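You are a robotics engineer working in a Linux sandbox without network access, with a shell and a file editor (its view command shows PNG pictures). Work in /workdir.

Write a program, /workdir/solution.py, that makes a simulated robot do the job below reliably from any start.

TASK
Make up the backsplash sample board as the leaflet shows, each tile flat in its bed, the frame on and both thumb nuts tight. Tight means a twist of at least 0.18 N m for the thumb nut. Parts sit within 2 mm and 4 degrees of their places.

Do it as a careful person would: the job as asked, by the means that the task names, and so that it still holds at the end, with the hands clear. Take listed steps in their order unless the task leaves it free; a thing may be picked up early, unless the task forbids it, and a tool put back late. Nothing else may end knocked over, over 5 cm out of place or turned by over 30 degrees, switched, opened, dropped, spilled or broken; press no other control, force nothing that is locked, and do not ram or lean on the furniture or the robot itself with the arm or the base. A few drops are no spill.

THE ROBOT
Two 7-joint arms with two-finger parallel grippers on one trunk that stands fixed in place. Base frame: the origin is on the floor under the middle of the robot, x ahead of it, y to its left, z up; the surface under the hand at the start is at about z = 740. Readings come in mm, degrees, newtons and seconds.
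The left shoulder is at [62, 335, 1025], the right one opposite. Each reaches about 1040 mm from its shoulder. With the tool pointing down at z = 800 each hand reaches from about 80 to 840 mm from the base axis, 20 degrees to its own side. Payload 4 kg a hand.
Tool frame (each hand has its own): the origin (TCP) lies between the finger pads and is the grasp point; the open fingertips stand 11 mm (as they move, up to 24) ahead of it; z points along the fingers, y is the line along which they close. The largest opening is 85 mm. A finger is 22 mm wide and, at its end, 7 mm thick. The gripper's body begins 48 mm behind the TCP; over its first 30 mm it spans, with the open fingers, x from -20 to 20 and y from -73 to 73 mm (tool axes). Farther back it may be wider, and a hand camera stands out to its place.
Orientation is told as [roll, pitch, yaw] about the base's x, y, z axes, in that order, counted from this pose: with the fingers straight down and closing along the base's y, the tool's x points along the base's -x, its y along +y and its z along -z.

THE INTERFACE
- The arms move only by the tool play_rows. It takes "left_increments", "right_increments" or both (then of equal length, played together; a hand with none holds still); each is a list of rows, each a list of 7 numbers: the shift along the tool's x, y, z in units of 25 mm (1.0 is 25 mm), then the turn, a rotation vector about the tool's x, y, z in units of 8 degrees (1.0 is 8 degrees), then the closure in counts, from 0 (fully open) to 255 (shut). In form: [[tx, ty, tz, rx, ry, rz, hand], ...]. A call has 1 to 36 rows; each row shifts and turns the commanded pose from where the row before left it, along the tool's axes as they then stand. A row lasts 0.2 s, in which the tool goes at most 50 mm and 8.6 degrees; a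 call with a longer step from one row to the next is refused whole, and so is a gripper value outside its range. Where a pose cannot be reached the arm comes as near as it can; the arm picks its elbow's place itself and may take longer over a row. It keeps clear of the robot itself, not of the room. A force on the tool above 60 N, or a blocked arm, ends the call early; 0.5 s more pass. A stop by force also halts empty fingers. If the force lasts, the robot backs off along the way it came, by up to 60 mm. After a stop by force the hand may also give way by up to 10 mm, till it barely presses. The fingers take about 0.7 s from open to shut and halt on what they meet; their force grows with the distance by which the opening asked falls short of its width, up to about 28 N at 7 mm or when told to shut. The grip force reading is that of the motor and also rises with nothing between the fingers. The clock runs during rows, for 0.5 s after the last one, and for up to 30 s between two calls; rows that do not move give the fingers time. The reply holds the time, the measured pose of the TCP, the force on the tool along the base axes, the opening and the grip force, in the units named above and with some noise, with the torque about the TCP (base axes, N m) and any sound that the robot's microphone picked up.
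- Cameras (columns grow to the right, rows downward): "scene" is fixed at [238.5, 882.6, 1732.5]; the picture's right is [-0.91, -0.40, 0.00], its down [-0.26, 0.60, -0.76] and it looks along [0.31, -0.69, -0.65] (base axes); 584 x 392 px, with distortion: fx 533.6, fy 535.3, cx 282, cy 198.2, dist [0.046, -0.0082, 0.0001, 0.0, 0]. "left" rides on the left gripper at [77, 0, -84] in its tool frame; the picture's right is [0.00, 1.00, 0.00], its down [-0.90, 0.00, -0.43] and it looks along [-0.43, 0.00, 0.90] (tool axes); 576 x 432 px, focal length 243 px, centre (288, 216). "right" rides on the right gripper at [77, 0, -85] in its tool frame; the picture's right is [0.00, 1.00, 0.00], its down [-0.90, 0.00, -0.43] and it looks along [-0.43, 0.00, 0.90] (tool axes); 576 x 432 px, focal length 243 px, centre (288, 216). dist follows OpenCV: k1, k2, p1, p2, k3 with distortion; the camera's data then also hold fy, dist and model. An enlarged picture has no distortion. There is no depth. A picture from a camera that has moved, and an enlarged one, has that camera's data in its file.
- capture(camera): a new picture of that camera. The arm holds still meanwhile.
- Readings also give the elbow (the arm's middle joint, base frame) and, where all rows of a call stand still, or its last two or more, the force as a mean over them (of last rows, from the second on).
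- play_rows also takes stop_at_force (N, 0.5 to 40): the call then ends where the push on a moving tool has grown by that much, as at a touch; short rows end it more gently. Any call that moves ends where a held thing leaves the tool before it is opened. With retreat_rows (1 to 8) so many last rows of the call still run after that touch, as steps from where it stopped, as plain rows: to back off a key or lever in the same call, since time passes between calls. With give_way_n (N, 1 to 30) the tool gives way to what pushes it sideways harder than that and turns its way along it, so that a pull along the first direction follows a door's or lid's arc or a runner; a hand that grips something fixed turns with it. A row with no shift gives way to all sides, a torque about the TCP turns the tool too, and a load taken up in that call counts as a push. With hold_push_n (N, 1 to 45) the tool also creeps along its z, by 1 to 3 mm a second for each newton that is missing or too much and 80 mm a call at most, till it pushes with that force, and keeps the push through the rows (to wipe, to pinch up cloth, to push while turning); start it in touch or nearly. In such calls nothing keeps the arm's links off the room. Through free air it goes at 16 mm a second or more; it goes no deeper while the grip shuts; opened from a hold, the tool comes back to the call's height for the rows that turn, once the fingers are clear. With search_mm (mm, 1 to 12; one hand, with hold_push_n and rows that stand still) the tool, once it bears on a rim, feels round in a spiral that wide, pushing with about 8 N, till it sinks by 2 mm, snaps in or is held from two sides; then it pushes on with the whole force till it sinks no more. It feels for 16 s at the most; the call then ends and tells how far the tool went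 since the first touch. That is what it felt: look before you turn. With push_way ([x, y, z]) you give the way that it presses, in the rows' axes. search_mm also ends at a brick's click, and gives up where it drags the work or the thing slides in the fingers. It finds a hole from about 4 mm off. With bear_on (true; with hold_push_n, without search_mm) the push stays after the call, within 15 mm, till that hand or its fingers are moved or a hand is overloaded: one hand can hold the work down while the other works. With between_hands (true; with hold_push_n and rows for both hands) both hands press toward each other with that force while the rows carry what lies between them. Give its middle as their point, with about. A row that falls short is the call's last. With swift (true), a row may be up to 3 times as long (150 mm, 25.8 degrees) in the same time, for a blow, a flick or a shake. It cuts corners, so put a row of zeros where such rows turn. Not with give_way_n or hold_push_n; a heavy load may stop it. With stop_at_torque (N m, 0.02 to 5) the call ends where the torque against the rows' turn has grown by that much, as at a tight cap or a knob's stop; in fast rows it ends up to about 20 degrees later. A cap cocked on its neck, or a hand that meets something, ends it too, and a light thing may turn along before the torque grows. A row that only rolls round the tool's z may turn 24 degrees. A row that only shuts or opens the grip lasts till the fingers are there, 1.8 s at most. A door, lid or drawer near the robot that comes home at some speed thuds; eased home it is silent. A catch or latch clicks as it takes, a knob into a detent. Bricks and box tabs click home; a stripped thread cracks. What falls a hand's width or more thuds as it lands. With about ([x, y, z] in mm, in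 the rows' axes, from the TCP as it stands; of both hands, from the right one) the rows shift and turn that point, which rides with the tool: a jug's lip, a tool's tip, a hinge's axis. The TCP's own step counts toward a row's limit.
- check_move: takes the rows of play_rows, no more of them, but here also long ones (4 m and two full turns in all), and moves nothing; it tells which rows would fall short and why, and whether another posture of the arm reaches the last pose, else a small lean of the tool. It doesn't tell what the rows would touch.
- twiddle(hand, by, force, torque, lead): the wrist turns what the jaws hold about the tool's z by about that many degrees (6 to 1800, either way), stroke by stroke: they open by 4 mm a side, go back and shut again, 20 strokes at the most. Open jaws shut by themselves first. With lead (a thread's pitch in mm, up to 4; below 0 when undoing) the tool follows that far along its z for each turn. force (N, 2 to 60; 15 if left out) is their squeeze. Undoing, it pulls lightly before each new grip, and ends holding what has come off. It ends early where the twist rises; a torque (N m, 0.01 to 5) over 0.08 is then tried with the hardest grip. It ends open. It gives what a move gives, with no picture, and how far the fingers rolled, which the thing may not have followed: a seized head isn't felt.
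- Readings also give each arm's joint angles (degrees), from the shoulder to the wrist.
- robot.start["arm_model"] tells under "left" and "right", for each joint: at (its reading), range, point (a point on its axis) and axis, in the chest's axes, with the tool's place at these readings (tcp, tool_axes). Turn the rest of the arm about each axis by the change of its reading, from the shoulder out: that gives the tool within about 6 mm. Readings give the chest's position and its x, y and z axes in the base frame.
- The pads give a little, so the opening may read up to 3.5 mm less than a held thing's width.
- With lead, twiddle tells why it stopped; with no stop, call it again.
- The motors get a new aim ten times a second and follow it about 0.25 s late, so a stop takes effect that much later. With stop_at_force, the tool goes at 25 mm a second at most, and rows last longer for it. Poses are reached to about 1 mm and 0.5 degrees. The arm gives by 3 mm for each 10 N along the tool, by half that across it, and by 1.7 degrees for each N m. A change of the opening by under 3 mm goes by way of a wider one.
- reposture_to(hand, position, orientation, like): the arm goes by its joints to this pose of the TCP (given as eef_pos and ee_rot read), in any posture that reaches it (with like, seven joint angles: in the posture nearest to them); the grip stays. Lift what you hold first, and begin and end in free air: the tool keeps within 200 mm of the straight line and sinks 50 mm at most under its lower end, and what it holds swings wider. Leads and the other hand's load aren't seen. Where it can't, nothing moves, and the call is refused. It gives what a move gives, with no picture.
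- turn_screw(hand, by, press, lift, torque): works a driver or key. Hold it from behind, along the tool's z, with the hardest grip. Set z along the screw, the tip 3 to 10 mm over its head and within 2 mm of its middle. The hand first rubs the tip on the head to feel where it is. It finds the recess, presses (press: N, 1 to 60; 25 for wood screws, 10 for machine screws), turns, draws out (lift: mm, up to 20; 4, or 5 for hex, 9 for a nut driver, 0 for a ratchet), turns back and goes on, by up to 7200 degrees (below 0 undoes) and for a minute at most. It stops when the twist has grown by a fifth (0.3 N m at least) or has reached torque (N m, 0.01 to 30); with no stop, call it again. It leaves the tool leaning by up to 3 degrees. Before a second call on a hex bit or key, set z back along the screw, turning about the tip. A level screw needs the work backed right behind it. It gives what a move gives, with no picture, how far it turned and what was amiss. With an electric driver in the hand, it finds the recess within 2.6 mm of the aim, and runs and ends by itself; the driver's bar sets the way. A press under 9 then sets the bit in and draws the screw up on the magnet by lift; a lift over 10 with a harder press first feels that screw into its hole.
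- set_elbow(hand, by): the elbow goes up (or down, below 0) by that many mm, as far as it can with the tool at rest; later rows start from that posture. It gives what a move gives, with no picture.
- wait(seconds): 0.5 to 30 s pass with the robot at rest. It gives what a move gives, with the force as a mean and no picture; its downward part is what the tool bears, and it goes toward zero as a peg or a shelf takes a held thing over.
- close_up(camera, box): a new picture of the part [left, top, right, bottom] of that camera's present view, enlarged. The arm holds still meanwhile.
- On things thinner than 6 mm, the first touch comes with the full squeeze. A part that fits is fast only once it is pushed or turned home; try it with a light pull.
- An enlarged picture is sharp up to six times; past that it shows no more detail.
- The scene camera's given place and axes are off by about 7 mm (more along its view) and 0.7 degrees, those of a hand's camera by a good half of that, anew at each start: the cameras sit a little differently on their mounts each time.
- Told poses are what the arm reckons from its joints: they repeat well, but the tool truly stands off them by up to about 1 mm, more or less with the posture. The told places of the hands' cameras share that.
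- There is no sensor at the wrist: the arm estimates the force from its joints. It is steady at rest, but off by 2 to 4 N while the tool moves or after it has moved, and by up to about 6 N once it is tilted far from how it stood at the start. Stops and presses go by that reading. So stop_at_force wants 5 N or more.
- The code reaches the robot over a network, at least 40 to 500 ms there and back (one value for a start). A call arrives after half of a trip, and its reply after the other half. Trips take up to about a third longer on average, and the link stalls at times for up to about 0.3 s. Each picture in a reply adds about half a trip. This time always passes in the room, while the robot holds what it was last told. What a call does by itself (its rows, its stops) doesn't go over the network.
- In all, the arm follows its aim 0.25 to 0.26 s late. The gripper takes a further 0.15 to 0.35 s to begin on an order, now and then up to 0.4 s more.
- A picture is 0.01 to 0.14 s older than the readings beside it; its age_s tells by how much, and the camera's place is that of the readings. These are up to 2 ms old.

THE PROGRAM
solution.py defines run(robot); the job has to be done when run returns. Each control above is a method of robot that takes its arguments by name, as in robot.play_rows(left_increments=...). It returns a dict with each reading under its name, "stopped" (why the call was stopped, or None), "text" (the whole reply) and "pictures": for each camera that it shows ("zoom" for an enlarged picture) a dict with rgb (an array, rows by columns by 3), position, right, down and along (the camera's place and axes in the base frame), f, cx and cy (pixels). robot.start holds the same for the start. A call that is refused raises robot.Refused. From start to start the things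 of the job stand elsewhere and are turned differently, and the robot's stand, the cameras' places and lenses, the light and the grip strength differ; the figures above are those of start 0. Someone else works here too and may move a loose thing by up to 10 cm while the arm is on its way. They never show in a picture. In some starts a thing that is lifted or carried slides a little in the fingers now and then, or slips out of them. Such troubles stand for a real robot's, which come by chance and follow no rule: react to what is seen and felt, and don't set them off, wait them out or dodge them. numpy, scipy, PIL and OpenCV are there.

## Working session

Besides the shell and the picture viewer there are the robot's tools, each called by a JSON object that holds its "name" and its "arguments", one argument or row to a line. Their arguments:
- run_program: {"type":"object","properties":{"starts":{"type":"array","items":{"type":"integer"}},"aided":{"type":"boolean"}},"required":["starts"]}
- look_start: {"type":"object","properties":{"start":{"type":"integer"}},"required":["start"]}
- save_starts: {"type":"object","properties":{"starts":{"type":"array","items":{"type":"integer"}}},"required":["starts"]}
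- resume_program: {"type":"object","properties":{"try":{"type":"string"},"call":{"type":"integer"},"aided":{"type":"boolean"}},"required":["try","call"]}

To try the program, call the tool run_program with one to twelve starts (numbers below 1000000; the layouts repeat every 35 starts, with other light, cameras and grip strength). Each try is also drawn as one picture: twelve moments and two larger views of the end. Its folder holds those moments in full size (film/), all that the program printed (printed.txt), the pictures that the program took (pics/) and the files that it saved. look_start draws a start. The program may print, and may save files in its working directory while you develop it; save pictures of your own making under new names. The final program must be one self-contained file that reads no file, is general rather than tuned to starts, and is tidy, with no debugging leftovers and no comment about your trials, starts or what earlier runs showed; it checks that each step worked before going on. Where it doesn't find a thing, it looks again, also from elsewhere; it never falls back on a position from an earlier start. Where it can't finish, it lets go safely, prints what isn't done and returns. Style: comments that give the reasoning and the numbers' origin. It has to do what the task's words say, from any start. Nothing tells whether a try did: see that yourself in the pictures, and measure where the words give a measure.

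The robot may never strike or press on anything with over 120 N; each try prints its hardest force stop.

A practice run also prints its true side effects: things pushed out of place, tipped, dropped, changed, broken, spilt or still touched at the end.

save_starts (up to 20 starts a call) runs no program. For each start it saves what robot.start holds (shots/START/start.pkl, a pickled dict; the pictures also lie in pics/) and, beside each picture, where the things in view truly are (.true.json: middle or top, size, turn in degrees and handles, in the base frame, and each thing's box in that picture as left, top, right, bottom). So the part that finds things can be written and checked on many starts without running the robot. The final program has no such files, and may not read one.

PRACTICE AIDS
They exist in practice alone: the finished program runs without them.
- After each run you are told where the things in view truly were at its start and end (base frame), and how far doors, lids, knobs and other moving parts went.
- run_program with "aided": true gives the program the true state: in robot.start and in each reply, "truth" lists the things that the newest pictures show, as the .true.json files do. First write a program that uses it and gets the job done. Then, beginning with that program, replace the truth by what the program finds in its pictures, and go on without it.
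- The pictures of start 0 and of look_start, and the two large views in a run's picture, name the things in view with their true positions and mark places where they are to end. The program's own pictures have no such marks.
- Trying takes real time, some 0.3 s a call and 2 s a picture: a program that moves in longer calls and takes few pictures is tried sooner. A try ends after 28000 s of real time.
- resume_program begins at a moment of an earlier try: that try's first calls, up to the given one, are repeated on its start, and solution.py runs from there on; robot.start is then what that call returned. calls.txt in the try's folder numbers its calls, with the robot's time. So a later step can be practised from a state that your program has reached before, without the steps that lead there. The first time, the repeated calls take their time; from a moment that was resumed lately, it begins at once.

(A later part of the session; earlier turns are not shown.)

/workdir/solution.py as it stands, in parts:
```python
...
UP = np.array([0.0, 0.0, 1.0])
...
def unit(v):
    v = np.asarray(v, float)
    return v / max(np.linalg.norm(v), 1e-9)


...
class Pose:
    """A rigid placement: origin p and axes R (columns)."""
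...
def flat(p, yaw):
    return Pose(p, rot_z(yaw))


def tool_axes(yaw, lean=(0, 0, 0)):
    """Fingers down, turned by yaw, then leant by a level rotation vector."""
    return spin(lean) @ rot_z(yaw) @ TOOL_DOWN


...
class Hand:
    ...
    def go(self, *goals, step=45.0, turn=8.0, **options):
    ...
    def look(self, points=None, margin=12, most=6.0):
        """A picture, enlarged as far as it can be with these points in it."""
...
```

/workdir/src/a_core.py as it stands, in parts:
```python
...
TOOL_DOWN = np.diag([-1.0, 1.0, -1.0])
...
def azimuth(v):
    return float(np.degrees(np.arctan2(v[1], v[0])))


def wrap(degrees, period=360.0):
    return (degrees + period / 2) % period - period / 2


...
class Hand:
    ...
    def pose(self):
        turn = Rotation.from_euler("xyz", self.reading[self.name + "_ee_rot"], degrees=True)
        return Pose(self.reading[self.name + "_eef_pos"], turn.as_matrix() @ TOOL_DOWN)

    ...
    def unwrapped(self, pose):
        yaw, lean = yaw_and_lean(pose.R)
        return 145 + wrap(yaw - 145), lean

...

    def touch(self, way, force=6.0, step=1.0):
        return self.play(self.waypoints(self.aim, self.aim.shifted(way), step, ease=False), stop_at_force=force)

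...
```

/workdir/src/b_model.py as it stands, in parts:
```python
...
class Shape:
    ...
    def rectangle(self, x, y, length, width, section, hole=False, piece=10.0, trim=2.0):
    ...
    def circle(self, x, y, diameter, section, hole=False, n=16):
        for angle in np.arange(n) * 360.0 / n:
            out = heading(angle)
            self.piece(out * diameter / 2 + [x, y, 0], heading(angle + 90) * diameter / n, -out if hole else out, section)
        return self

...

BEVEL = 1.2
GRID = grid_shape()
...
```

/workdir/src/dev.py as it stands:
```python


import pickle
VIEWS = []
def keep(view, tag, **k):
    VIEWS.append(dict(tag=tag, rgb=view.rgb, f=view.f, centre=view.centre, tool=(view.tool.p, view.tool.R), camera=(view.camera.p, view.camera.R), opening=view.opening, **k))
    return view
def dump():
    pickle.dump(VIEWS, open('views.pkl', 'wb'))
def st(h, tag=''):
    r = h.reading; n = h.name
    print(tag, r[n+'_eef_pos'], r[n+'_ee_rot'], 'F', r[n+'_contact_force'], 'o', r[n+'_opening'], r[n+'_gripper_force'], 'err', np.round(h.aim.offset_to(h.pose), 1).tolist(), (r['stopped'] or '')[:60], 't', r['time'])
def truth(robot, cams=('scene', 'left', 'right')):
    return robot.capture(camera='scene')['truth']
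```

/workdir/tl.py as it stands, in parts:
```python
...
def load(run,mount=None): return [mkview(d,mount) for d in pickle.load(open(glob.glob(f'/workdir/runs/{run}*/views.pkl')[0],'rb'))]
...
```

```bash
cd /workdir; cat > lay.py <<'E'
import json,pickle,numpy as np,cv2,sys
def things(s):
    th={}
    for c in ['scene','left','right']:
        for t in json.load(open(f'/workdir/shots/{s}/pics/000_{c}.true.json'))['things']:
            th[(t['name'],tuple(t['centre']))]=t
    return list(th.values())
if __name__=='__main__':
  ims=[]
  for s in range(int(sys.argv[1]),int(sys.argv[2])):
    k=0.34
    im=np.full((int(680*k),int(1500*k),3),255,np.uint8)
    def uv(x,y): return (int((750-y)*k*16),int((1100-x)*k*16))
    for sy in (335,-335): cv2.circle(im,uv(62,sy),int(722*k*16),(200,200,255),1,cv2.LINE_AA,4)
    for t in things(s):
        l,w=t['size'][:2];a=np.radians(t['yaw']);c=np.array(t['centre'][:2])
        R=np.array([[np.cos(a),-np.sin(a)],[np.sin(a),np.cos(a)]])
        p=[c+R@[i*l/2,j*w/2] for i,j in((1,1),(1,-1),(-1,-1),(-1,1))]
        n=t['name'];col=(0,0,0) if 'board' in n else (0,100,160) if 'frame' in n else (0,160,200) if 'nut' in n else (200,0,0) if 'strip' in n or 'trav' in n else (0,160,0)
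        cv2.polylines(im,[np.array([uv(*q) for q in p])],True,col,1,cv2.LINE_AA,4)
        if 'board' in n: cv2.line(im,uv(*p[1]),uv(*p[2]),(0,0,255),2,cv2.LINE_AA,4)
    cv2.putText(im,str(s),(3,14),0,.5,(0,0,0));cv2.rectangle(im,(0,0),im.shape[1::-1],(0,0,0))
    ims.append(im)
  while len(ims)%3: ims.append(ims[0]*0)
  cv2.imwrite('pics/lay.png',np.vstack([np.hstack(ims[i:i+3]) for i in range(0,len(ims),3)]))
E
python3 lay.py 0 18; cp pics/lay.png pics/lay0.png; python3 lay.py 18 35; cp pics/lay.png pics/lay1.png
```

```text
(no output)
```

View /workdir/pics/lay0.png

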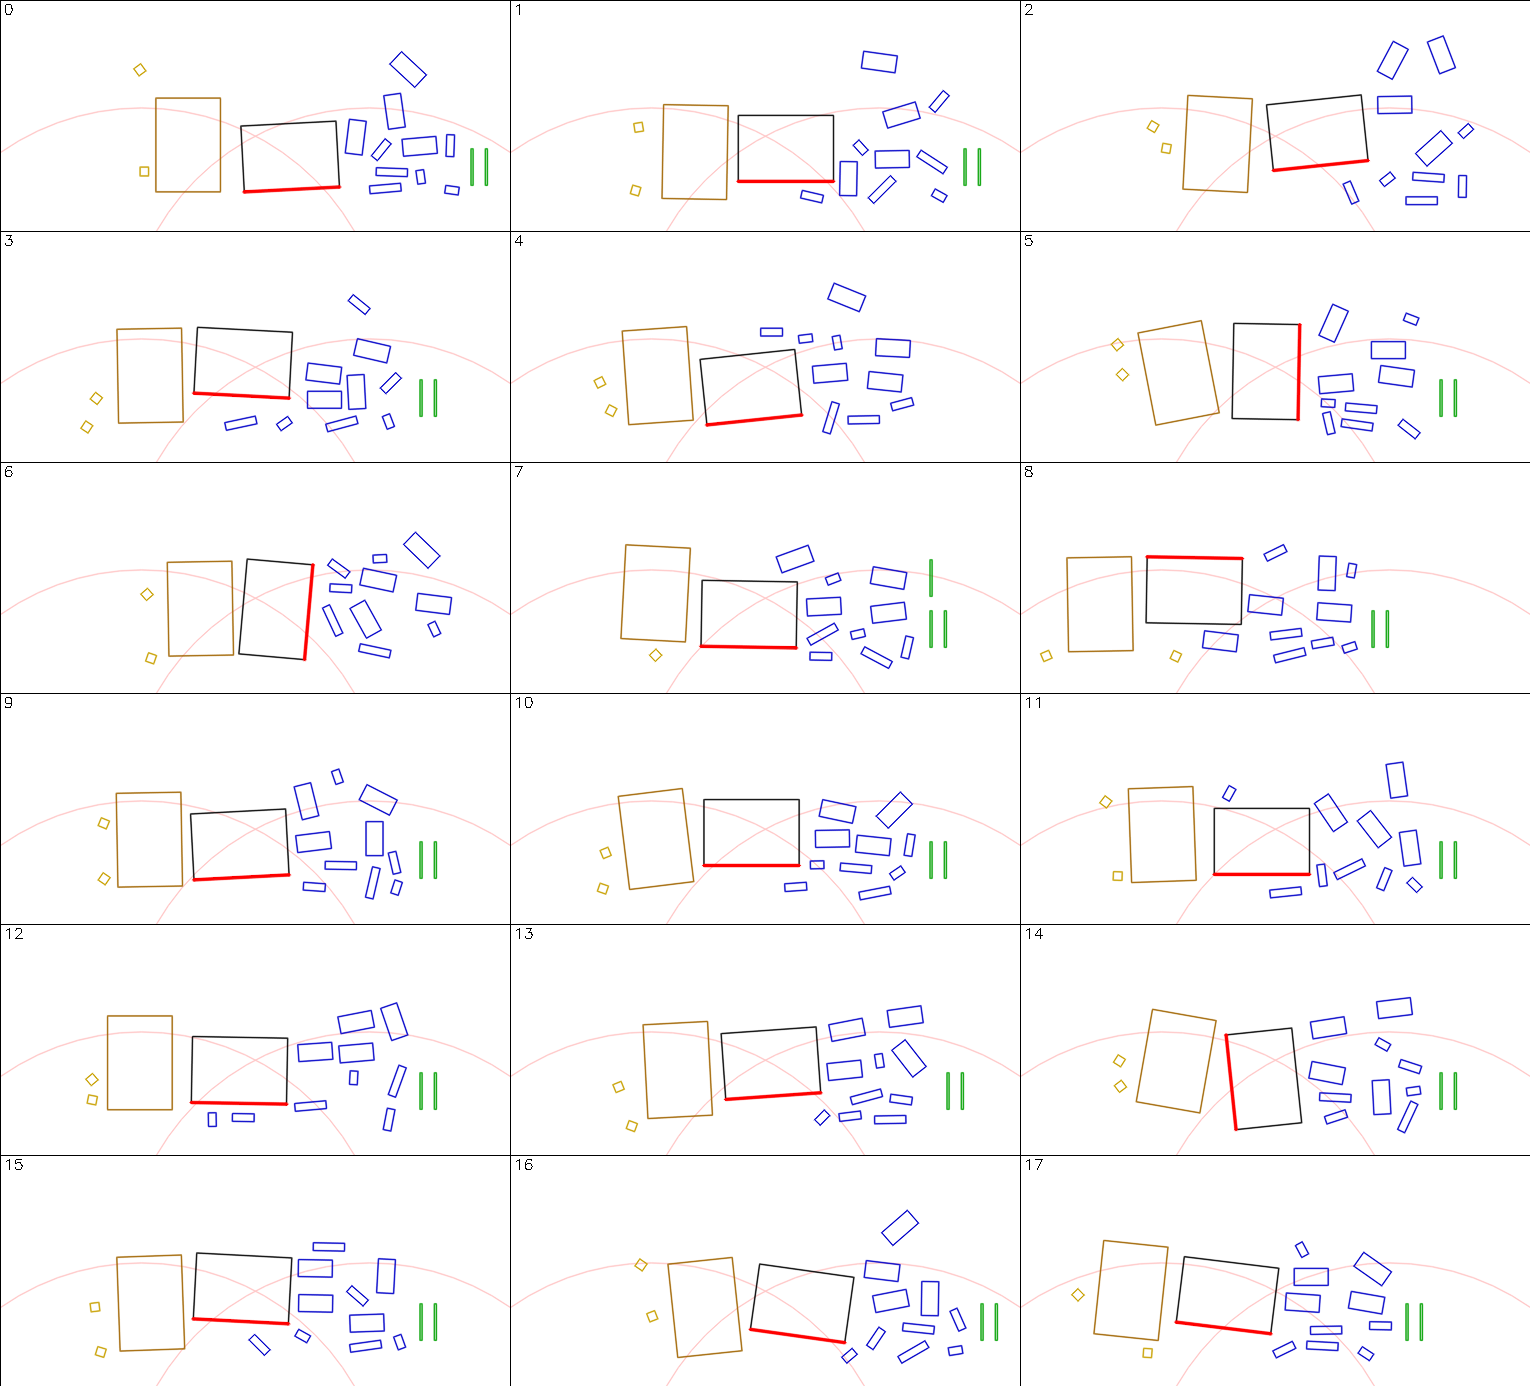

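View /workdir/pics/lay1.png

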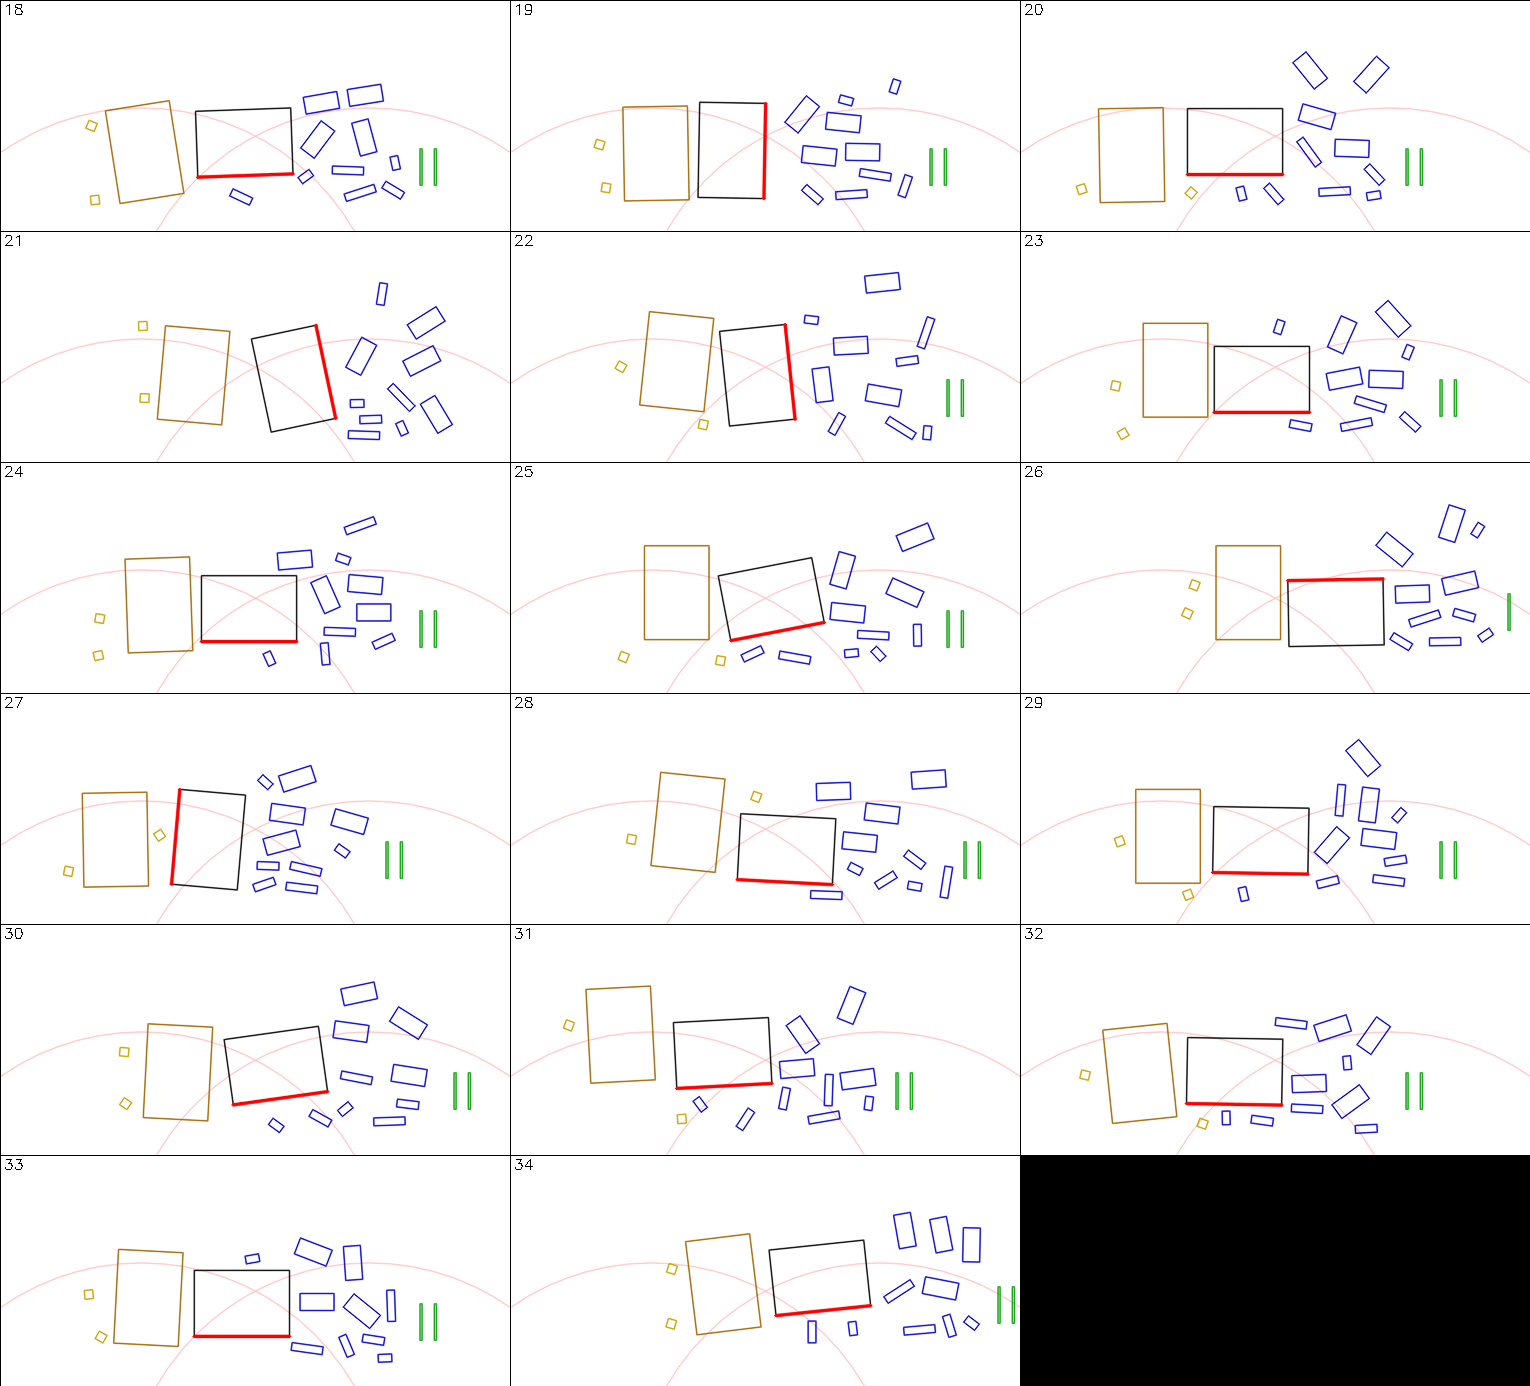

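```bash
cd /workdir; sed -i 's/^BEVEL = 1.2/BEVEL = 0.9/' src/b_model.py
cat > exp2.py <<'E'
import time as _t
def tpose(t): return flat([t['centre'][0],t['centre'][1],t['foot_top_z'][0]],t['yaw'])
def P(p): return f'{np.round(p.p,2).tolist()} yaw {p.yaw:.2f} tilt {p.tilt:.2f}'
def sweep(h,y):
    h.go(Pose([690,y+77,1090],tool_axes(90,[0,-18,0])))
    return keep(h.look([[x,y+d,740] for x in (440,1010) for d in (-110,300)],margin=0),'survey',hand=h.name)
def run(robot):
    print('wall',_t.time())
    L,R=Hand(robot,'left'),Hand(robot,'right')
    T={}
    def note(tr):
        for t in tr: T[(t['name'],tuple(t['centre']))]=t
    note(robot.start['truth'])
    for h,y in ((L,520),(R,-340),(R,-650),(L,240),(L,-40)):
        sweep(h,y); st(h); note(h.robot.capture(camera=h.name)['truth']) if 0 else None
    B=[tpose(t) for t in T.values() if 'board' in t['name']][0]
    for h in (L,R):
        d=B.p-h.shoulder; d[2]=0; c=B.p-unit(d)*max(0,np.linalg.norm(d)-640)
        for yaw,off,z in [(60,0,170),(150,0,170),(240,60,210)]:
            h.go(Pose(c-unit(d)*off+UP*z,tool_axes(yaw))); keep(h.look(),'cal',hand=h.name)
        h.go(Pose([450,h.side*560,1000],tool_axes(140)))
    pickle.dump(list(T.values()),open('truth.pkl','wb'))
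    dump(); print('wall',_t.time(),R.reading['time'])
E
cat src/[a-z]_*.py src/dev.py exp2.py > solution.py
```

```text
(no output)
```

{"name": "run_program", "arguments": {
  "starts": [0,8,21,27],
  "aided": true
}}

```text
start 0: the program ran to its end; ended at 52 s after 24 calls; force stops 0; side effects: none; picture: runs/010_start0/film.png
truly, at the start (base frame, mm): sample board middle [641.0, -102.0, 762.0], turned -87.0 degrees; travertine tile middle [698.0, -295.0, 745.0], turned 173.0 degrees; travertine tile middle [671.0, -483.0, 745.0], turned -85.0 degrees; medium slate strip middle [673.0, -573.0, 745.0], turned 178.0 degrees; short glass strip middle [542.0, -578.0, 745.0], turned -98.0 degrees; long glass strip middle [547.0, -382.0, 745.0], turned -85.0 degrees; short marble strip middle [581.0, -486.0, 745.0], turned 8.0 degrees; long glass strip middle [595.0, -401.0, 745.0], turned -92.0 degrees; medium glass strip middle [661.0, -370.0, 745.0], turned -39.0 degrees; travertine tile middle [774.0, -409.0, 745.0], turned -172.0 degrees; travertine tile middle [897.0, -449.0, 745.0], turned -133.0 degrees; sample frame middle [675.0, 198.0, 744.0], turned 0.0 degrees; thumb nut middle [597.0, 327.0, 747.0], turned -180.0 degrees; thumb nut middle [896.0, 340.0, 747.0], turned -144.0 degrees; model end wall middle [610.0, -637.0, 780.0], turned 0.0 degrees; model partition middle [610.0, -679.0, 780.0], turned 0.0 degrees
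truly, at the end (base frame, mm): sample board middle [641.0, -102.0, 762.0], turned -87.0 degrees; travertine tile middle [698.0, -295.0, 745.0], turned 173.0 degrees; travertine tile middle [671.0, -483.0, 745.0], turned -85.0 degrees; medium slate strip middle [673.0, -573.0, 745.0], turned 178.0 degrees; short glass strip middle [542.0, -578.0, 745.0], turned -98.0 degrees; long glass strip middle [547.0, -382.0, 745.0], turned -85.0 degrees; short marble strip middle [581.0, -486.0, 745.0], turned 8.0 degrees; long glass strip middle [595.0, -401.0, 745.0], turned -92.0 degrees; medium glass strip middle [661.0, -370.0, 745.0], turned -39.0 degrees; travertine tile middle [774.0, -409.0, 745.0], turned -172.0 degrees; travertine tile middle [897.0, -449.0, 745.0], turned -133.0 degrees; sample frame middle [675.0, 198.0, 744.0], turned 0.0 degrees; thumb nut middle [896.0, 340.0, 747.0], turned -144.0 degrees; model end wall middle [610.0, -637.0, 780.0], turned 0.0 degrees; model partition middle [610.0, -679.0, 780.0], turned 0.0 degrees; model window wall middle [685.0, -721.0, 780.0], turned 0.0 degrees
wall 1798025987.2905204
 [690.2, 597.2, 1089.8] [-18.0, 0.2, 90.0] F [1.5, -0.1, 0.6] o 85.1 0.1 err [-0.2, -0.1, 0.3, 0.0, 0.2, -0.1]  t 4.3
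 [690.1, -262.5, 1089.6] [-17.9, -0.3, 90.2] F [1.8, -2.6, 2.6] o 85.1 0.1 err [-0.5, 0.0, 0.4, -0.1, -0.3, -0.1]  t 9.0
 [690.5, -573.2, 1090.0] [-18.0, -0.4, 90.1] F [2.4, -0.7, 2.6] o 85.1 0.0 err [0.2, -0.5, 0.2, -0.0, -0.4, 0.0]  t 12.3
 [689.5, 316.5, 1089.6] [-18.1, 0.0, 90.0] F [0.9, 1.1, 0.2] o 85.1 0.0 err [0.5, 0.6, 0.2, 0.1, 0.0, -0.0]  t 15.6
 [690.0, 36.7, 1088.8] [-18.1, -0.1, 90.0] F [2.1, 0.1, 0.6] o 85.1 0.0 err [0.3, 0.4, 1.1, 0.1, -0.1, 0.0]  t 18.8
wall 1798026039.2981308 52.0

start 8: the program ran to its end; ended at 35 s after 24 calls; force stops 0; side effects: none; picture: runs/010_start8/film.png
truly, at the start (base frame, mm): sample board middle [723.0, 239.0, 762.0], turned 89.0 degrees; travertine tile middle [574.0, 162.0, 745.0], turned 83.0 degrees; travertine tile middle [659.0, -173.0, 745.0], turned -94.0 degrees; medium slate strip middle [569.0, -139.0, 745.0], turned 100.0 degrees; short glass strip middle [782.0, -224.0, 745.0], turned 170.0 degrees; long glass strip middle [533.0, -42.0, 745.0], turned -76.0 degrees; short marble strip middle [556.0, -218.0, 745.0], turned -72.0 degrees; long glass strip middle [595.0, -31.0, 745.0], turned -83.0 degrees; medium glass strip middle [834.0, 0.0, 745.0], turned -64.0 degrees; travertine tile middle [681.0, 29.0, 745.0], turned -96.0 degrees; travertine tile middle [774.0, -152.0, 745.0], turned 178.0 degrees; sample frame middle [683.0, 516.0, 744.0], turned 1.0 degrees; thumb nut middle [530.0, 293.0, 747.0], turned -25.0 degrees; thumb nut middle [531.0, 674.0, 747.0], turned 113.0 degrees; model end wall middle [610.0, -287.0, 780.0], turned 0.0 degrees; model partition middle [610.0, -329.0, 780.0], turned 0.0 degrees
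truly, at the end (base frame, mm): sample board middle [723.0, 239.0, 762.0], turned 89.0 degrees; travertine tile middle [574.0, 162.0, 745.0], turned 83.0 degrees; travertine tile middle [659.0, -173.0, 745.0], turned -94.0 degrees; medium slate strip middle [569.0, -139.0, 745.0], turned 100.0 degrees; short glass strip middle [782.0, -224.0, 745.0], turned 170.0 degrees; long glass strip middle [533.0, -42.0, 745.0], turned -76.0 degrees; short marble strip middle [556.0, -218.0, 745.0], turned -72.0 degrees; long glass strip middle [595.0, -31.0, 745.0], turned -83.0 degrees; medium glass strip middle [834.0, 0.0, 745.0], turned -64.0 degrees; travertine tile middle [681.0, 29.0, 745.0], turned -96.0 degrees; travertine tile middle [774.0, -152.0, 745.0], turned 178.0 degrees; sample frame middle [683.0, 516.0, 744.0], turned 1.0 degrees; thumb nut middle [530.0, 293.0, 747.0], turned -25.0 degrees; thumb nut middle [531.0, 674.0, 747.0], turned 113.0 degrees; model end wall middle [610.0, -287.0, 780.0], turned 0.0 degrees; model partition middle [610.0, -329.0, 780.0], turned 0.0 degrees
wall 1798025987.3117652
 [690.0, 596.7, 1090.2] [-17.9, -0.1, 90.0] F [0.5, -1.9, -2.3] o 85.1 0.1 err [0.3, -0.1, -0.2, -0.1, -0.1, 0.0]  t 4.2
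 [590.9, -212.2, 1073.0] [-9.0, -6.6, 55.0] F [-0.7, 0.3, -1.3] o 85.1 0.1 err [0.0, 0.0, 0.0, 0.0, 0.0, 0.0]  t 7.5
 [591.3, -214.7, 1073.6] [-9.1, -6.6, 55.0] F [-0.6, -0.4, -1.4] o 85.1 0.1 err [0.0, 0.0, 0.0, 0.0, 0.0, 0.0]  t 8.5
 [690.1, 316.9, 1090.2] [-17.9, -0.3, 90.1] F [-2.4, -0.2, -1.3] o 85.1 0.0 err [0.1, -0.2, -0.2, -0.1, -0.3, -0.0]  t 11.2
 [689.8, 36.6, 1089.7] [-17.9, -0.2, 90.0] F [0.2, 0.3, -1.0] o 85.1 0.1 err [0.4, 0.3, 0.2, -0.1, -0.2, 0.1]  t 14.1
wall 1798026028.6845202 35.0

start 21: the program ran to its end; ended at 33 s after 24 calls; force stops 0; side effects: none; picture: runs/010_start21/film.png
truly, at the start (base frame, mm): sample board middle [667.0, -112.0, 762.0], turned 12.0 degrees; travertine tile middle [562.0, -532.0, 745.0], turned -149.0 degrees; travertine tile middle [831.0, -502.0, 745.0], turned -58.0 degrees; medium slate strip middle [916.0, -372.0, 745.0], turned -9.0 degrees; short glass strip middle [594.0, -299.0, 745.0], turned -89.0 degrees; long glass strip middle [501.0, -319.0, 745.0], turned -92.0 degrees; short marble strip middle [521.0, -431.0, 745.0], turned 24.0 degrees; long glass strip middle [612.0, -429.0, 745.0], turned 44.0 degrees; medium glass strip middle [547.0, -339.0, 745.0], turned -88.0 degrees; travertine tile middle [733.0, -311.0, 745.0], turned 152.0 degrees; travertine tile middle [719.0, -489.0, 745.0], turned -63.0 degrees; sample frame middle [677.0, 182.0, 744.0], turned -5.0 degrees; thumb nut middle [610.0, 326.0, 747.0], turned 88.0 degrees; thumb nut middle [822.0, 331.0, 747.0], turned -178.0 degrees
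truly, at the end (base frame, mm): sample board middle [667.0, -112.0, 762.0], turned 12.0 degrees; travertine tile middle [562.0, -532.0, 745.0], turned -149.0 degrees; travertine tile middle [831.0, -502.0, 745.0], turned -58.0 degrees; medium slate strip middle [916.0, -372.0, 745.0], turned -9.0 degrees; short glass strip middle [594.0, -299.0, 745.0], turned -89.0 degrees; long glass strip middle [501.0, -319.0, 745.0], turned -92.0 degrees; short marble strip middle [521.0, -431.0, 745.0], turned 24.0 degrees; long glass strip middle [612.0, -429.0, 745.0], turned 44.0 degrees; medium glass strip middle [547.0, -339.0, 745.0], turned -88.0 degrees; travertine tile middle [733.0, -311.0, 745.0], turned 152.0 degrees; travertine tile middle [719.0, -489.0, 745.0], turned -63.0 degrees; sample frame middle [677.0, 182.0, 744.0], turned -5.0 degrees; thumb nut middle [610.0, 326.0, 747.0], turned 88.0 degrees; thumb nut middle [822.0, 331.0, 747.0], turned -178.0 degrees; tile leaflet middle [980.0, -101.0, 873.0], turned -101.0 degrees
wall 1798025987.3067467
 [690.5, 596.3, 1088.9] [-17.9, 0.0, 90.0] F [-1.5, -1.4, 0.3] o 85.2 0.0 err [0.7, -0.1, 1.2, -0.1, 0.0, -0.0]  t 4.0
 [587.2, -272.4, 1081.2] [-7.6, -6.6, 49.8] F [-2.9, 0.0, -0.4] o 85.2 0.0 err [0.0, 0.0, 0.0, 0.0, 0.0, 0.0]  t 7.0
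 [586.5, -273.8, 1081.6] [-7.8, -6.6, 49.8] F [-1.6, -0.4, -0.2] o 85.2 0.1 err [0.0, 0.0, 0.0, 0.0, 0.0, 0.0]  t 8.0
 [689.7, 316.0, 1089.2] [-17.9, -0.2, 90.0] F [-0.4, 0.3, 1.0] o 85.2 0.0 err [1.0, 0.5, 0.7, -0.1, -0.2, 0.1]  t 10.8
 [689.5, 35.9, 1090.4] [-18.0, -0.1, 90.0] F [-0.7, 0.8, 0.4] o 85.2 0.1 err [1.1, 0.4, -0.5, -0.0, -0.1, 0.0]  t 13.6
wall 1798026027.224623 32.7

start 27: the program ran to its end; ended at 33 s after 24 calls; force stops 0; side effects: none; picture: runs/010_start27/film.png
truly, at the start (base frame, mm): sample board middle [670.0, 138.0, 762.0], turned 175.0 degrees; travertine tile middle [661.0, -77.0, 745.0], turned -75.0 degrees; travertine tile middle [849.0, -123.0, 745.0], turned 108.0 degrees; medium slate strip middle [538.0, -26.0, 745.0], turned -71.0 degrees; short glass strip middle [839.0, -29.0, 745.0], turned -132.0 degrees; long glass strip middle [528.0, -136.0, 745.0], turned -97.0 degrees; short marble strip middle [637.0, -255.0, 745.0], turned -125.0 degrees; long glass strip middle [584.0, -148.0, 745.0], turned -103.0 degrees; medium glass strip middle [593.0, -37.0, 745.0], turned -92.0 degrees; travertine tile middle [745.0, -94.0, 745.0], turned -98.0 degrees; travertine tile middle [723.0, -277.0, 745.0], turned -106.0 degrees; sample frame middle [670.0, 412.0, 744.0], turned 1.0 degrees; thumb nut middle [683.0, 282.0, 747.0], turned -147.0 degrees; thumb nut middle [577.0, 550.0, 747.0], turned -11.0 degrees; model end wall middle [610.0, -387.0, 780.0], turned 0.0 degrees; model partition middle [610.0, -429.0, 780.0], turned 0.0 degrees
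truly, at the end (base frame, mm): sample board middle [670.0, 138.0, 762.0], turned 175.0 degrees; travertine tile middle [661.0, -77.0, 745.0], turned -75.0 degrees; travertine tile middle [849.0, -123.0, 745.0], turned 108.0 degrees; medium slate strip middle [538.0, -26.0, 745.0], turned -71.0 degrees; short glass strip middle [839.0, -29.0, 745.0], turned -132.0 degrees; long glass strip middle [528.0, -136.0, 745.0], turned -97.0 degrees; short marble strip middle [637.0, -255.0, 745.0], turned -125.0 degrees; long glass strip middle [584.0, -148.0, 745.0], turned -103.0 degrees; medium glass strip middle [593.0, -37.0, 745.0], turned -92.0 degrees; travertine tile middle [745.0, -94.0, 745.0], turned -98.0 degrees; travertine tile middle [723.0, -277.0, 745.0], turned -106.0 degrees; sample frame middle [670.0, 412.0, 744.0], turned 1.0 degrees; thumb nut middle [683.0, 282.0, 747.0], turned -147.0 degrees; thumb nut middle [577.0, 550.0, 747.0], turned -11.0 degrees; model end wall middle [610.0, -387.0, 780.0], turned 0.0 degrees
wall 1798025987.3052595
 [690.2, 597.6, 1089.4] [-18.1, 0.1, 89.9] F [-1.1, -1.4, 0.3] o 85.3 0.0 err [-0.6, -0.0, 0.6, 0.1, 0.1, 0.1]  t 4.0
 [612.0, -223.4, 1062.6] [-8.0, -6.7, 50.4] F [0.7, 0.8, -0.4] o 85.3 0.0 err [0.0, 0.0, 0.0, 0.0, 0.0, 0.0]  t 7.2
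 [611.3, -226.8, 1063.0] [-8.1, -6.7, 50.4] F [2.3, -0.1, -1.2] o 85.3 0.0 err [0.0, 0.0, 0.0, 0.0, 0.0, 0.0]  t 8.1
 [689.9, 317.0, 1090.9] [-18.2, -0.1, 89.9] F [-0.1, 1.7, 0.6] o 85.3 0.0 err [0.0, -0.2, -0.9, 0.2, -0.1, 0.1]  t 10.7
 [689.5, 36.5, 1089.8] [-18.1, -0.1, 89.9] F [-0.7, 1.6, 0.9] o 85.3 0.0 err [0.5, 0.5, 0.0, 0.1, -0.1, 0.1]  t 13.4
wall 1798026028.8788512 33.3
```

```bash
cd /workdir; grep wall runs/01*/printed.txt
```

```text
runs/010_start0/printed.txt:wall 1798025987.2905204
runs/010_start0/printed.txt:wall 1798026039.2981308 52.0
runs/010_start21/printed.txt:wall 1798025987.3067467
runs/010_start21/printed.txt:wall 1798026027.224623 32.7
runs/010_start27/printed.txt:wall 1798025987.3052595
runs/010_start27/printed.txt:wall 1798026028.8788512 33.3
runs/010_start8/printed.txt:wall 1798025987.3117652
runs/010_start8/printed.txt:wall 1798026028.6845202 35.0
```

```bash
cd /workdir; ls runs/010_start8; head -c 1800 runs/010_start8/calls.txt; python3 -c "
import pickle
for s in range(35):
    d=pickle.load(open(f'shots/{s}/start.pkl','rb'))
    print(s,[round(v) for v in d['left_eef_pos']],round(d['left_ee_rot'][2]),[round(v) for v in d['left_joint angles']],[round(v) for v in d['right_eef_pos']],round(d['right_ee_rot'][2]),[round(v) for v in d['right_joint angles']])
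print(d['arm_model'])
"
```

```text
calls.txt
film
film.png
pics
printed.txt
solution.py
truth.pkl
views.pkl
1 4.2 s play_rows
2 4.2 s close_up
3 7.5 s play_rows
4 7.6 s close_up
5 8.5 s play_rows
6 8.6 s close_up
7 11.2 s play_rows
8 11.3 s close_up
9 14.1 s play_rows
10 14.2 s close_up
11 16.8 s play_rows
12 16.9 s capture
13 20.5 s play_rows
14 20.6 s capture
15 24.3 s play_rows
16 24.4 s capture
17 28.2 s play_rows
18 31.0 s play_rows
19 31.1 s capture
20 32.8 s play_rows
21 32.9 s capture
22 33.9 s play_rows
23 34.0 s capture
24 35.0 s play_rows
0 [375, 26, 1014] 0 [25, 22, -26, 88, 10, 72, 127] [519, -511, 1001] 0 [3, 30, 40, 81, -20, 76, -142]
1 [541, 52, 1086] 0 [23, 36, -17, 49, 10, 96, 144] [515, -407, 1015] 0 [27, 30, 59, 86, -26, 79, -146]
2 [376, 1, 1004] 0 [41, 22, -7, 86, 3, 71, 131] [421, -345, 1080] 0 [117, -38, 77, 94, 37, 94, 140]
3 [448, 101, 1048] 0 [14, 22, -25, 81, 9, 79, 141] [467, -279, 1041] 0 [-40, 37, -83, 89, 36, 86, 137]
4 [521, 154, 1021] 0 [-2, 32, -39, 76, 20, 80, 143] [422, -183, 1084] 0 [-13, 16, -46, 86, 11, 83, 146]
5 [517, 170, 988] 0 [-9, 35, -49, 82, 27, 75, 138] [482, -252, 1043] 0 [-32, 33, -72, 85, 32, 84, 140]
6 [455, 64, 1094] 0 [24, 24, -17, 69, 7, 88, 141] [451, -303, 1083] 0 [-46, 32, -84, 86, 32, 90, 144]
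7 [520, 160, 999] 0 [0, 31, -34, 80, 17, 75, 145] [495, -225, 1031] 0 [-20, 29, -54, 84, 23, 79, 145]
8 [455, 296, 1061] 0 [-40, 24, -65, 88, 22, 82, 153] [441, -133, 1050] 0 [-1, 21, -40, 85, 14, 79, 140]
9 [508, 192, 1013] 0 [-12, 31, -48, 82, 23, 77, 144] [505, -276, 1021] 0 [-30, 32, -60, 85, 28, 80, 148]
10 [444, 118, 1089] 0 [13, 19, -22, 77, 7, 85, 145] [449, -307, 1084] 0 [-48, 32, -85, 86, 32, 91, 144]
11 [444, 120, 1074] 0 [13, 19, -22, 80, 7, 83, 145] [562, -320, 992] 0 [31, 35, 53, 80, -28, 78, -158]
12 [434, 152, 1070] 0 [-1, 18, -36, 84, 10, 81, 144] [466, -278, 1015] 0 [-40, 40, -84, 92, 40, 84, 134]
13 [450, 92, 1081] 0 [17, 22, -22, 75, 8, 85, 142] [453, -300, 1067] 0 [-46, 34, -85, 88, 34, 89, 141]
14 [522, 149, 1038] 0 [-2, 32, -42, 72, 21, 83, 142] [478, -257, 1062] 0 [-34, 33, -75, 83, 32, 88, 140]
15 [443, 123, 1086] 0 [8, 20, -30, 78, 10, 85, 143] [459, -291, 1050] 0 [-44, 36, -85, 89, 36, 88, 138]
16 [538, 74, 1089] 0 [18, 35, -23, 52, 13, 95, 144] [522, -442, 1006] 0 [19, 31, 54, 84, -25, 78, -144]
17 [438, 140, 1047] 0 [1, 20, -36, 86, 12, 78, 142] [503, -205, 997] 0 [-15, 31, -50, 86, 24, 74, 143]
18 [438, 141, 1088] 0 [-2, 20, -42, 80, 13, 85, 141] [488, -309, 1067] 0 [-39, 30, -69, 82, 28, 87, 151]
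19 [504, 205, 1004] 0 [-22, 39, -69, 84, 37, 82, 132] [491, -232, 1014] 0 [-26, 32, -63, 87, 29, 79, 140]
20 [520, 159, 1016] 0 [-2, 31, -39, 77, 19, 78, 144] [488, -240, 1050] 0 [-28, 31, -66, 83, 28, 84, 142]
21 [540, 59, 1082] 0 [21, 36, -20, 51, 11, 94, 144] [463, -285, 1073] 0 [-41, 32, -80, 85, 32, 89, 142]
22 [446, 110, 1065] 0 [13, 20, -24, 80, 8, 82, 143] [483, -249, 1030] 0 [-31, 33, -70, 87, 31, 82, 140]
23 [450, 92, 1034] 0 [14, 23, -25, 82, 10, 77, 140] [489, -237, 1042] 0 [-27, 31, -65, 84, 28, 83, 142]
24 [492, 230, 1067] 0 [-2, 20, -21, 80, 7, 82, 160] [495, -223, 1016] 0 [-24, 34, -64, 85, 30, 80, 139]
25 [450, 93, 1088] 0 [17, 21, -22, 74, 8, 86, 142] [457, -294, 1040] 0 [-44, 37, -86, 91, 37, 87, 137]
26 [376, 10, 1048] 0 [41, 20, -7, 82, 2, 78, 133] [452, -436, 1052] 0 [25, 18, 55, 91, -15, 79, -149]
27 [476, 263, 1078] 0 [-30, 26, -61, 81, 22, 86, 150] [514, -174, 1030] 0 [-9, 32, -47, 77, 23, 81, 142]
28 [458, 49, 1002] 0 [25, 27, -16, 80, 8, 74, 138] [540, -320, 994] 0 [-33, 39, -63, 82, 35, 80, 150]
29 [522, 151, 1006] 0 [-3, 33, -42, 77, 22, 78, 142] [474, -266, 1016] 0 [-37, 39, -81, 91, 39, 84, 134]
30 [455, 70, 1026] 0 [22, 25, -17, 80, 7, 77, 140] [442, -317, 1048] 0 [-50, 38, -91, 93, 38, 88, 138]
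31 [478, 258, 1037] 0 [-30, 28, -62, 87, 25, 80, 146] [518, -166, 989] 0 [-7, 34, -45, 81, 24, 75, 140]
32 [441, 129, 1057] 0 [6, 20, -32, 83, 10, 80, 142] [510, -189, 1049] 0 [-10, 29, -46, 76, 20, 83, 146]
33 [439, 137, 1047] 0 [8, 18, -26, 86, 8, 77, 145] [502, -207, 1008] 0 [-19, 33, -57, 84, 28, 78, 140]
34 [376, -6, 984] 0 [48, 24, 2, 88, -1, 68, 134] [563, -497, 987] 0 [8, 38, 50, 74, -29, 81, -139]
{'left': {'at': [47.86, 23.71, 1.8, 87.96, -0.76, 68.4, 134.09], 'range': [[-175.0, 175.0], [-126.0, 126.0], [-175.0, 175.0], [2.0, 145.0], [-175.0, 175.0], [-117.0, 117.0], [-175.0, 175.0]], 'point': [[60.0, 330.0, -128.4], [64.0, 333.6, 0.0], [125.5, 275.1, 192.6], [177.6, 208.0, 385.2], [307.8, 64.4, 308.2], [376.2, -6.4, 269.1], [376.0, -6.4, 101.6]], 'axis': [[0.0, 0.0, -1.0], [0.7415, 0.6709, 0.0], [0.2698, -0.2982, 0.9156], [0.7218, 0.692, 0.0127], [0.6465, -0.6677, -0.369], [0.7185, 0.6956, 0.0003], [-0.0004, 0.0008, -1.0]], 'slides': [False, False, False, False, False, False, False], 'tcp': [375.9, -6.3, -40.4], 'tool_axes': [[-1.0, 0.0002, 0.0004], [0.0002, 1.0, 0.0008], [-0.0004, 0.0008, -1.0]]}, 'right': {'at': [8.09, 38.46, 50.45, 73.91, -29.1, 80.59, -139.36], 'range': [[-175.0, 175.0], [-126.0, 126.0], [-175.0, 175.0], [2.0, 145.0], [-175.0, 175.0], [-117.0, 117.0], [-175.0, 175.0]], 'point': [[60.0, -330.0, -128.4], [60.8, -335.3, 0.0], [191.2, -323.2, 164.7], [324.0, -300.2, 326.4], [483.4, -429.4, 289.3], [562.9, -497.3, 271.9], [563.0, -497.1, 104.5]], 'axis': [[0.0, 0.0, 1.0], [-0.1408, 0.99, 0.0], [-0.6158, -0.0876, -0.783], [0.5081, 0.7154, -0.4797], [-0.7492, 0.6418, 0.1635], [0.6506, 0.7595, 0.0001], [-0.0001, -0.0001, 1.0]], 'slides': [False, False, False, False, False, False, False], 'tcp': [563.0, -497.1, -37.6], 'tool_axes': [[-1.0, -0.0009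, -0.0001], [-0.0009, 1.0, 0.0001], [0.0001, 0.0001, -1.0]]}}
```

```bash
cd /workdir
python3 - <<'E'
s=open('src/a_core.py').read()
s=s.replace("return 145 + wrap(yaw - 145), lean","return 180 + wrap(yaw - 180), lean")
s=s.replace('''    def touch(self, way''','''    def unwind(self, pose):
        """Go by the joints to an elbow-up posture whose last joint is mid-range at yaw 180."""
        bearing = azimuth(pose.p - self.shoulder)
        like = [-self.side * bearing, 30, 0, 75, 0, 75, self.side * (180 + bearing - self.unwrapped(pose)[0])]
        turn = Rotation.from_matrix(pose.R @ TOOL_DOWN).as_euler("xyz", degrees=True)
        self.reading = self.robot.reposture_to(hand=self.name, position=pose.p.tolist(), orientation=turn.tolist(),
                                               like=[float(v) for v in like])
        self.aim = self.pose

    def touch(self, way''')
open('src/a_core.py','w').write(s)
E
cat > exp2.py <<'E'
def tpose(t): return flat([t['centre'][0],t['centre'][1],t['foot_top_z'][0]],t['yaw'])
def P(p): return f'{np.round(p.p,2).tolist()} yaw {p.yaw:.2f} tilt {p.tilt:.2f}'
def sweep(h,y):
    h.go(Pose([690,y+77,1090],tool_axes(90,[0,-18,0])))
    return keep(h.look([[x,y+d,740] for x in (440,1010) for d in (-110,300)],margin=0),'survey',hand=h.name)
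def run(robot):
    L,R=Hand(robot,'left'),Hand(robot,'right')
    T=robot.start['truth']; log=open('log.txt','w')
    for h in (L,R):
        h.unwind(Pose([520,h.side*520,1050],tool_axes(90))); print(h.joints,h.reading['time'],file=log)
    for h,y in ((L,520),(R,-340),(R,-650),(L,240),(L,-40)):
        sweep(h,y); print(h.joints,h.pose.p,file=log)
    B=[tpose(t) for t in T if 'board' in t['name']][0]
    for h in (L,R):
        d=B.p-h.shoulder; d[2]=0; c=B.p-unit(d)*max(0,np.linalg.norm(d)-640)
        for yaw,off,z in [(90,0,170),(180,0,170),(270,60,210)]:
            h.go(Pose(c-unit(d)*off+UP*z,tool_axes(yaw))); keep(h.look(),'cal',hand=h.name); print(h.joints,h.pose.p,file=log)
        h.go(Pose([450,h.side*560,1000],tool_axes(180)))
    for t in T:
        if 'nut' in t['name'] or 'frame' in t['name']:
            p=tpose(t); d=p.p-L.shoulder; d[2]=0; c=p.p-unit(d)*max(0,np.linalg.norm(d)-700)
            if 'nut' in t['name']:
                L.go(Pose(c+UP*70,tool_axes(180))); keep(L.look(p([[-25,-25,0],[25,25,0],[25,-25,14],[-25,25,14]])),'nut',hand='left',at=p.p)
            else:
                L.go(Pose(c+UP*150,tool_axes(90))); keep(L.look(p([[a,b,0] for a in(-140,140) for b in (-100,100)])),'frame',hand='left',at=p.p,yaw=p.yaw)
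                q=p([121,0,0]) if p([121,0,0])[0]<p.p[0] else p([-121,0,0])
                L.go(Pose(q+UP*60+[0,50,0],tool_axes(90))); keep(L.look(q+np.array([[-25,-25,0],[25,25,0]])),'hole',hand='left',at=q)
    pickle.dump(T,open('truth.pkl','wb'))
    dump(); log.close()
E
cat src/[a-z]_*.py src/dev.py exp2.py > solution.py
```

```text
(no output)
```

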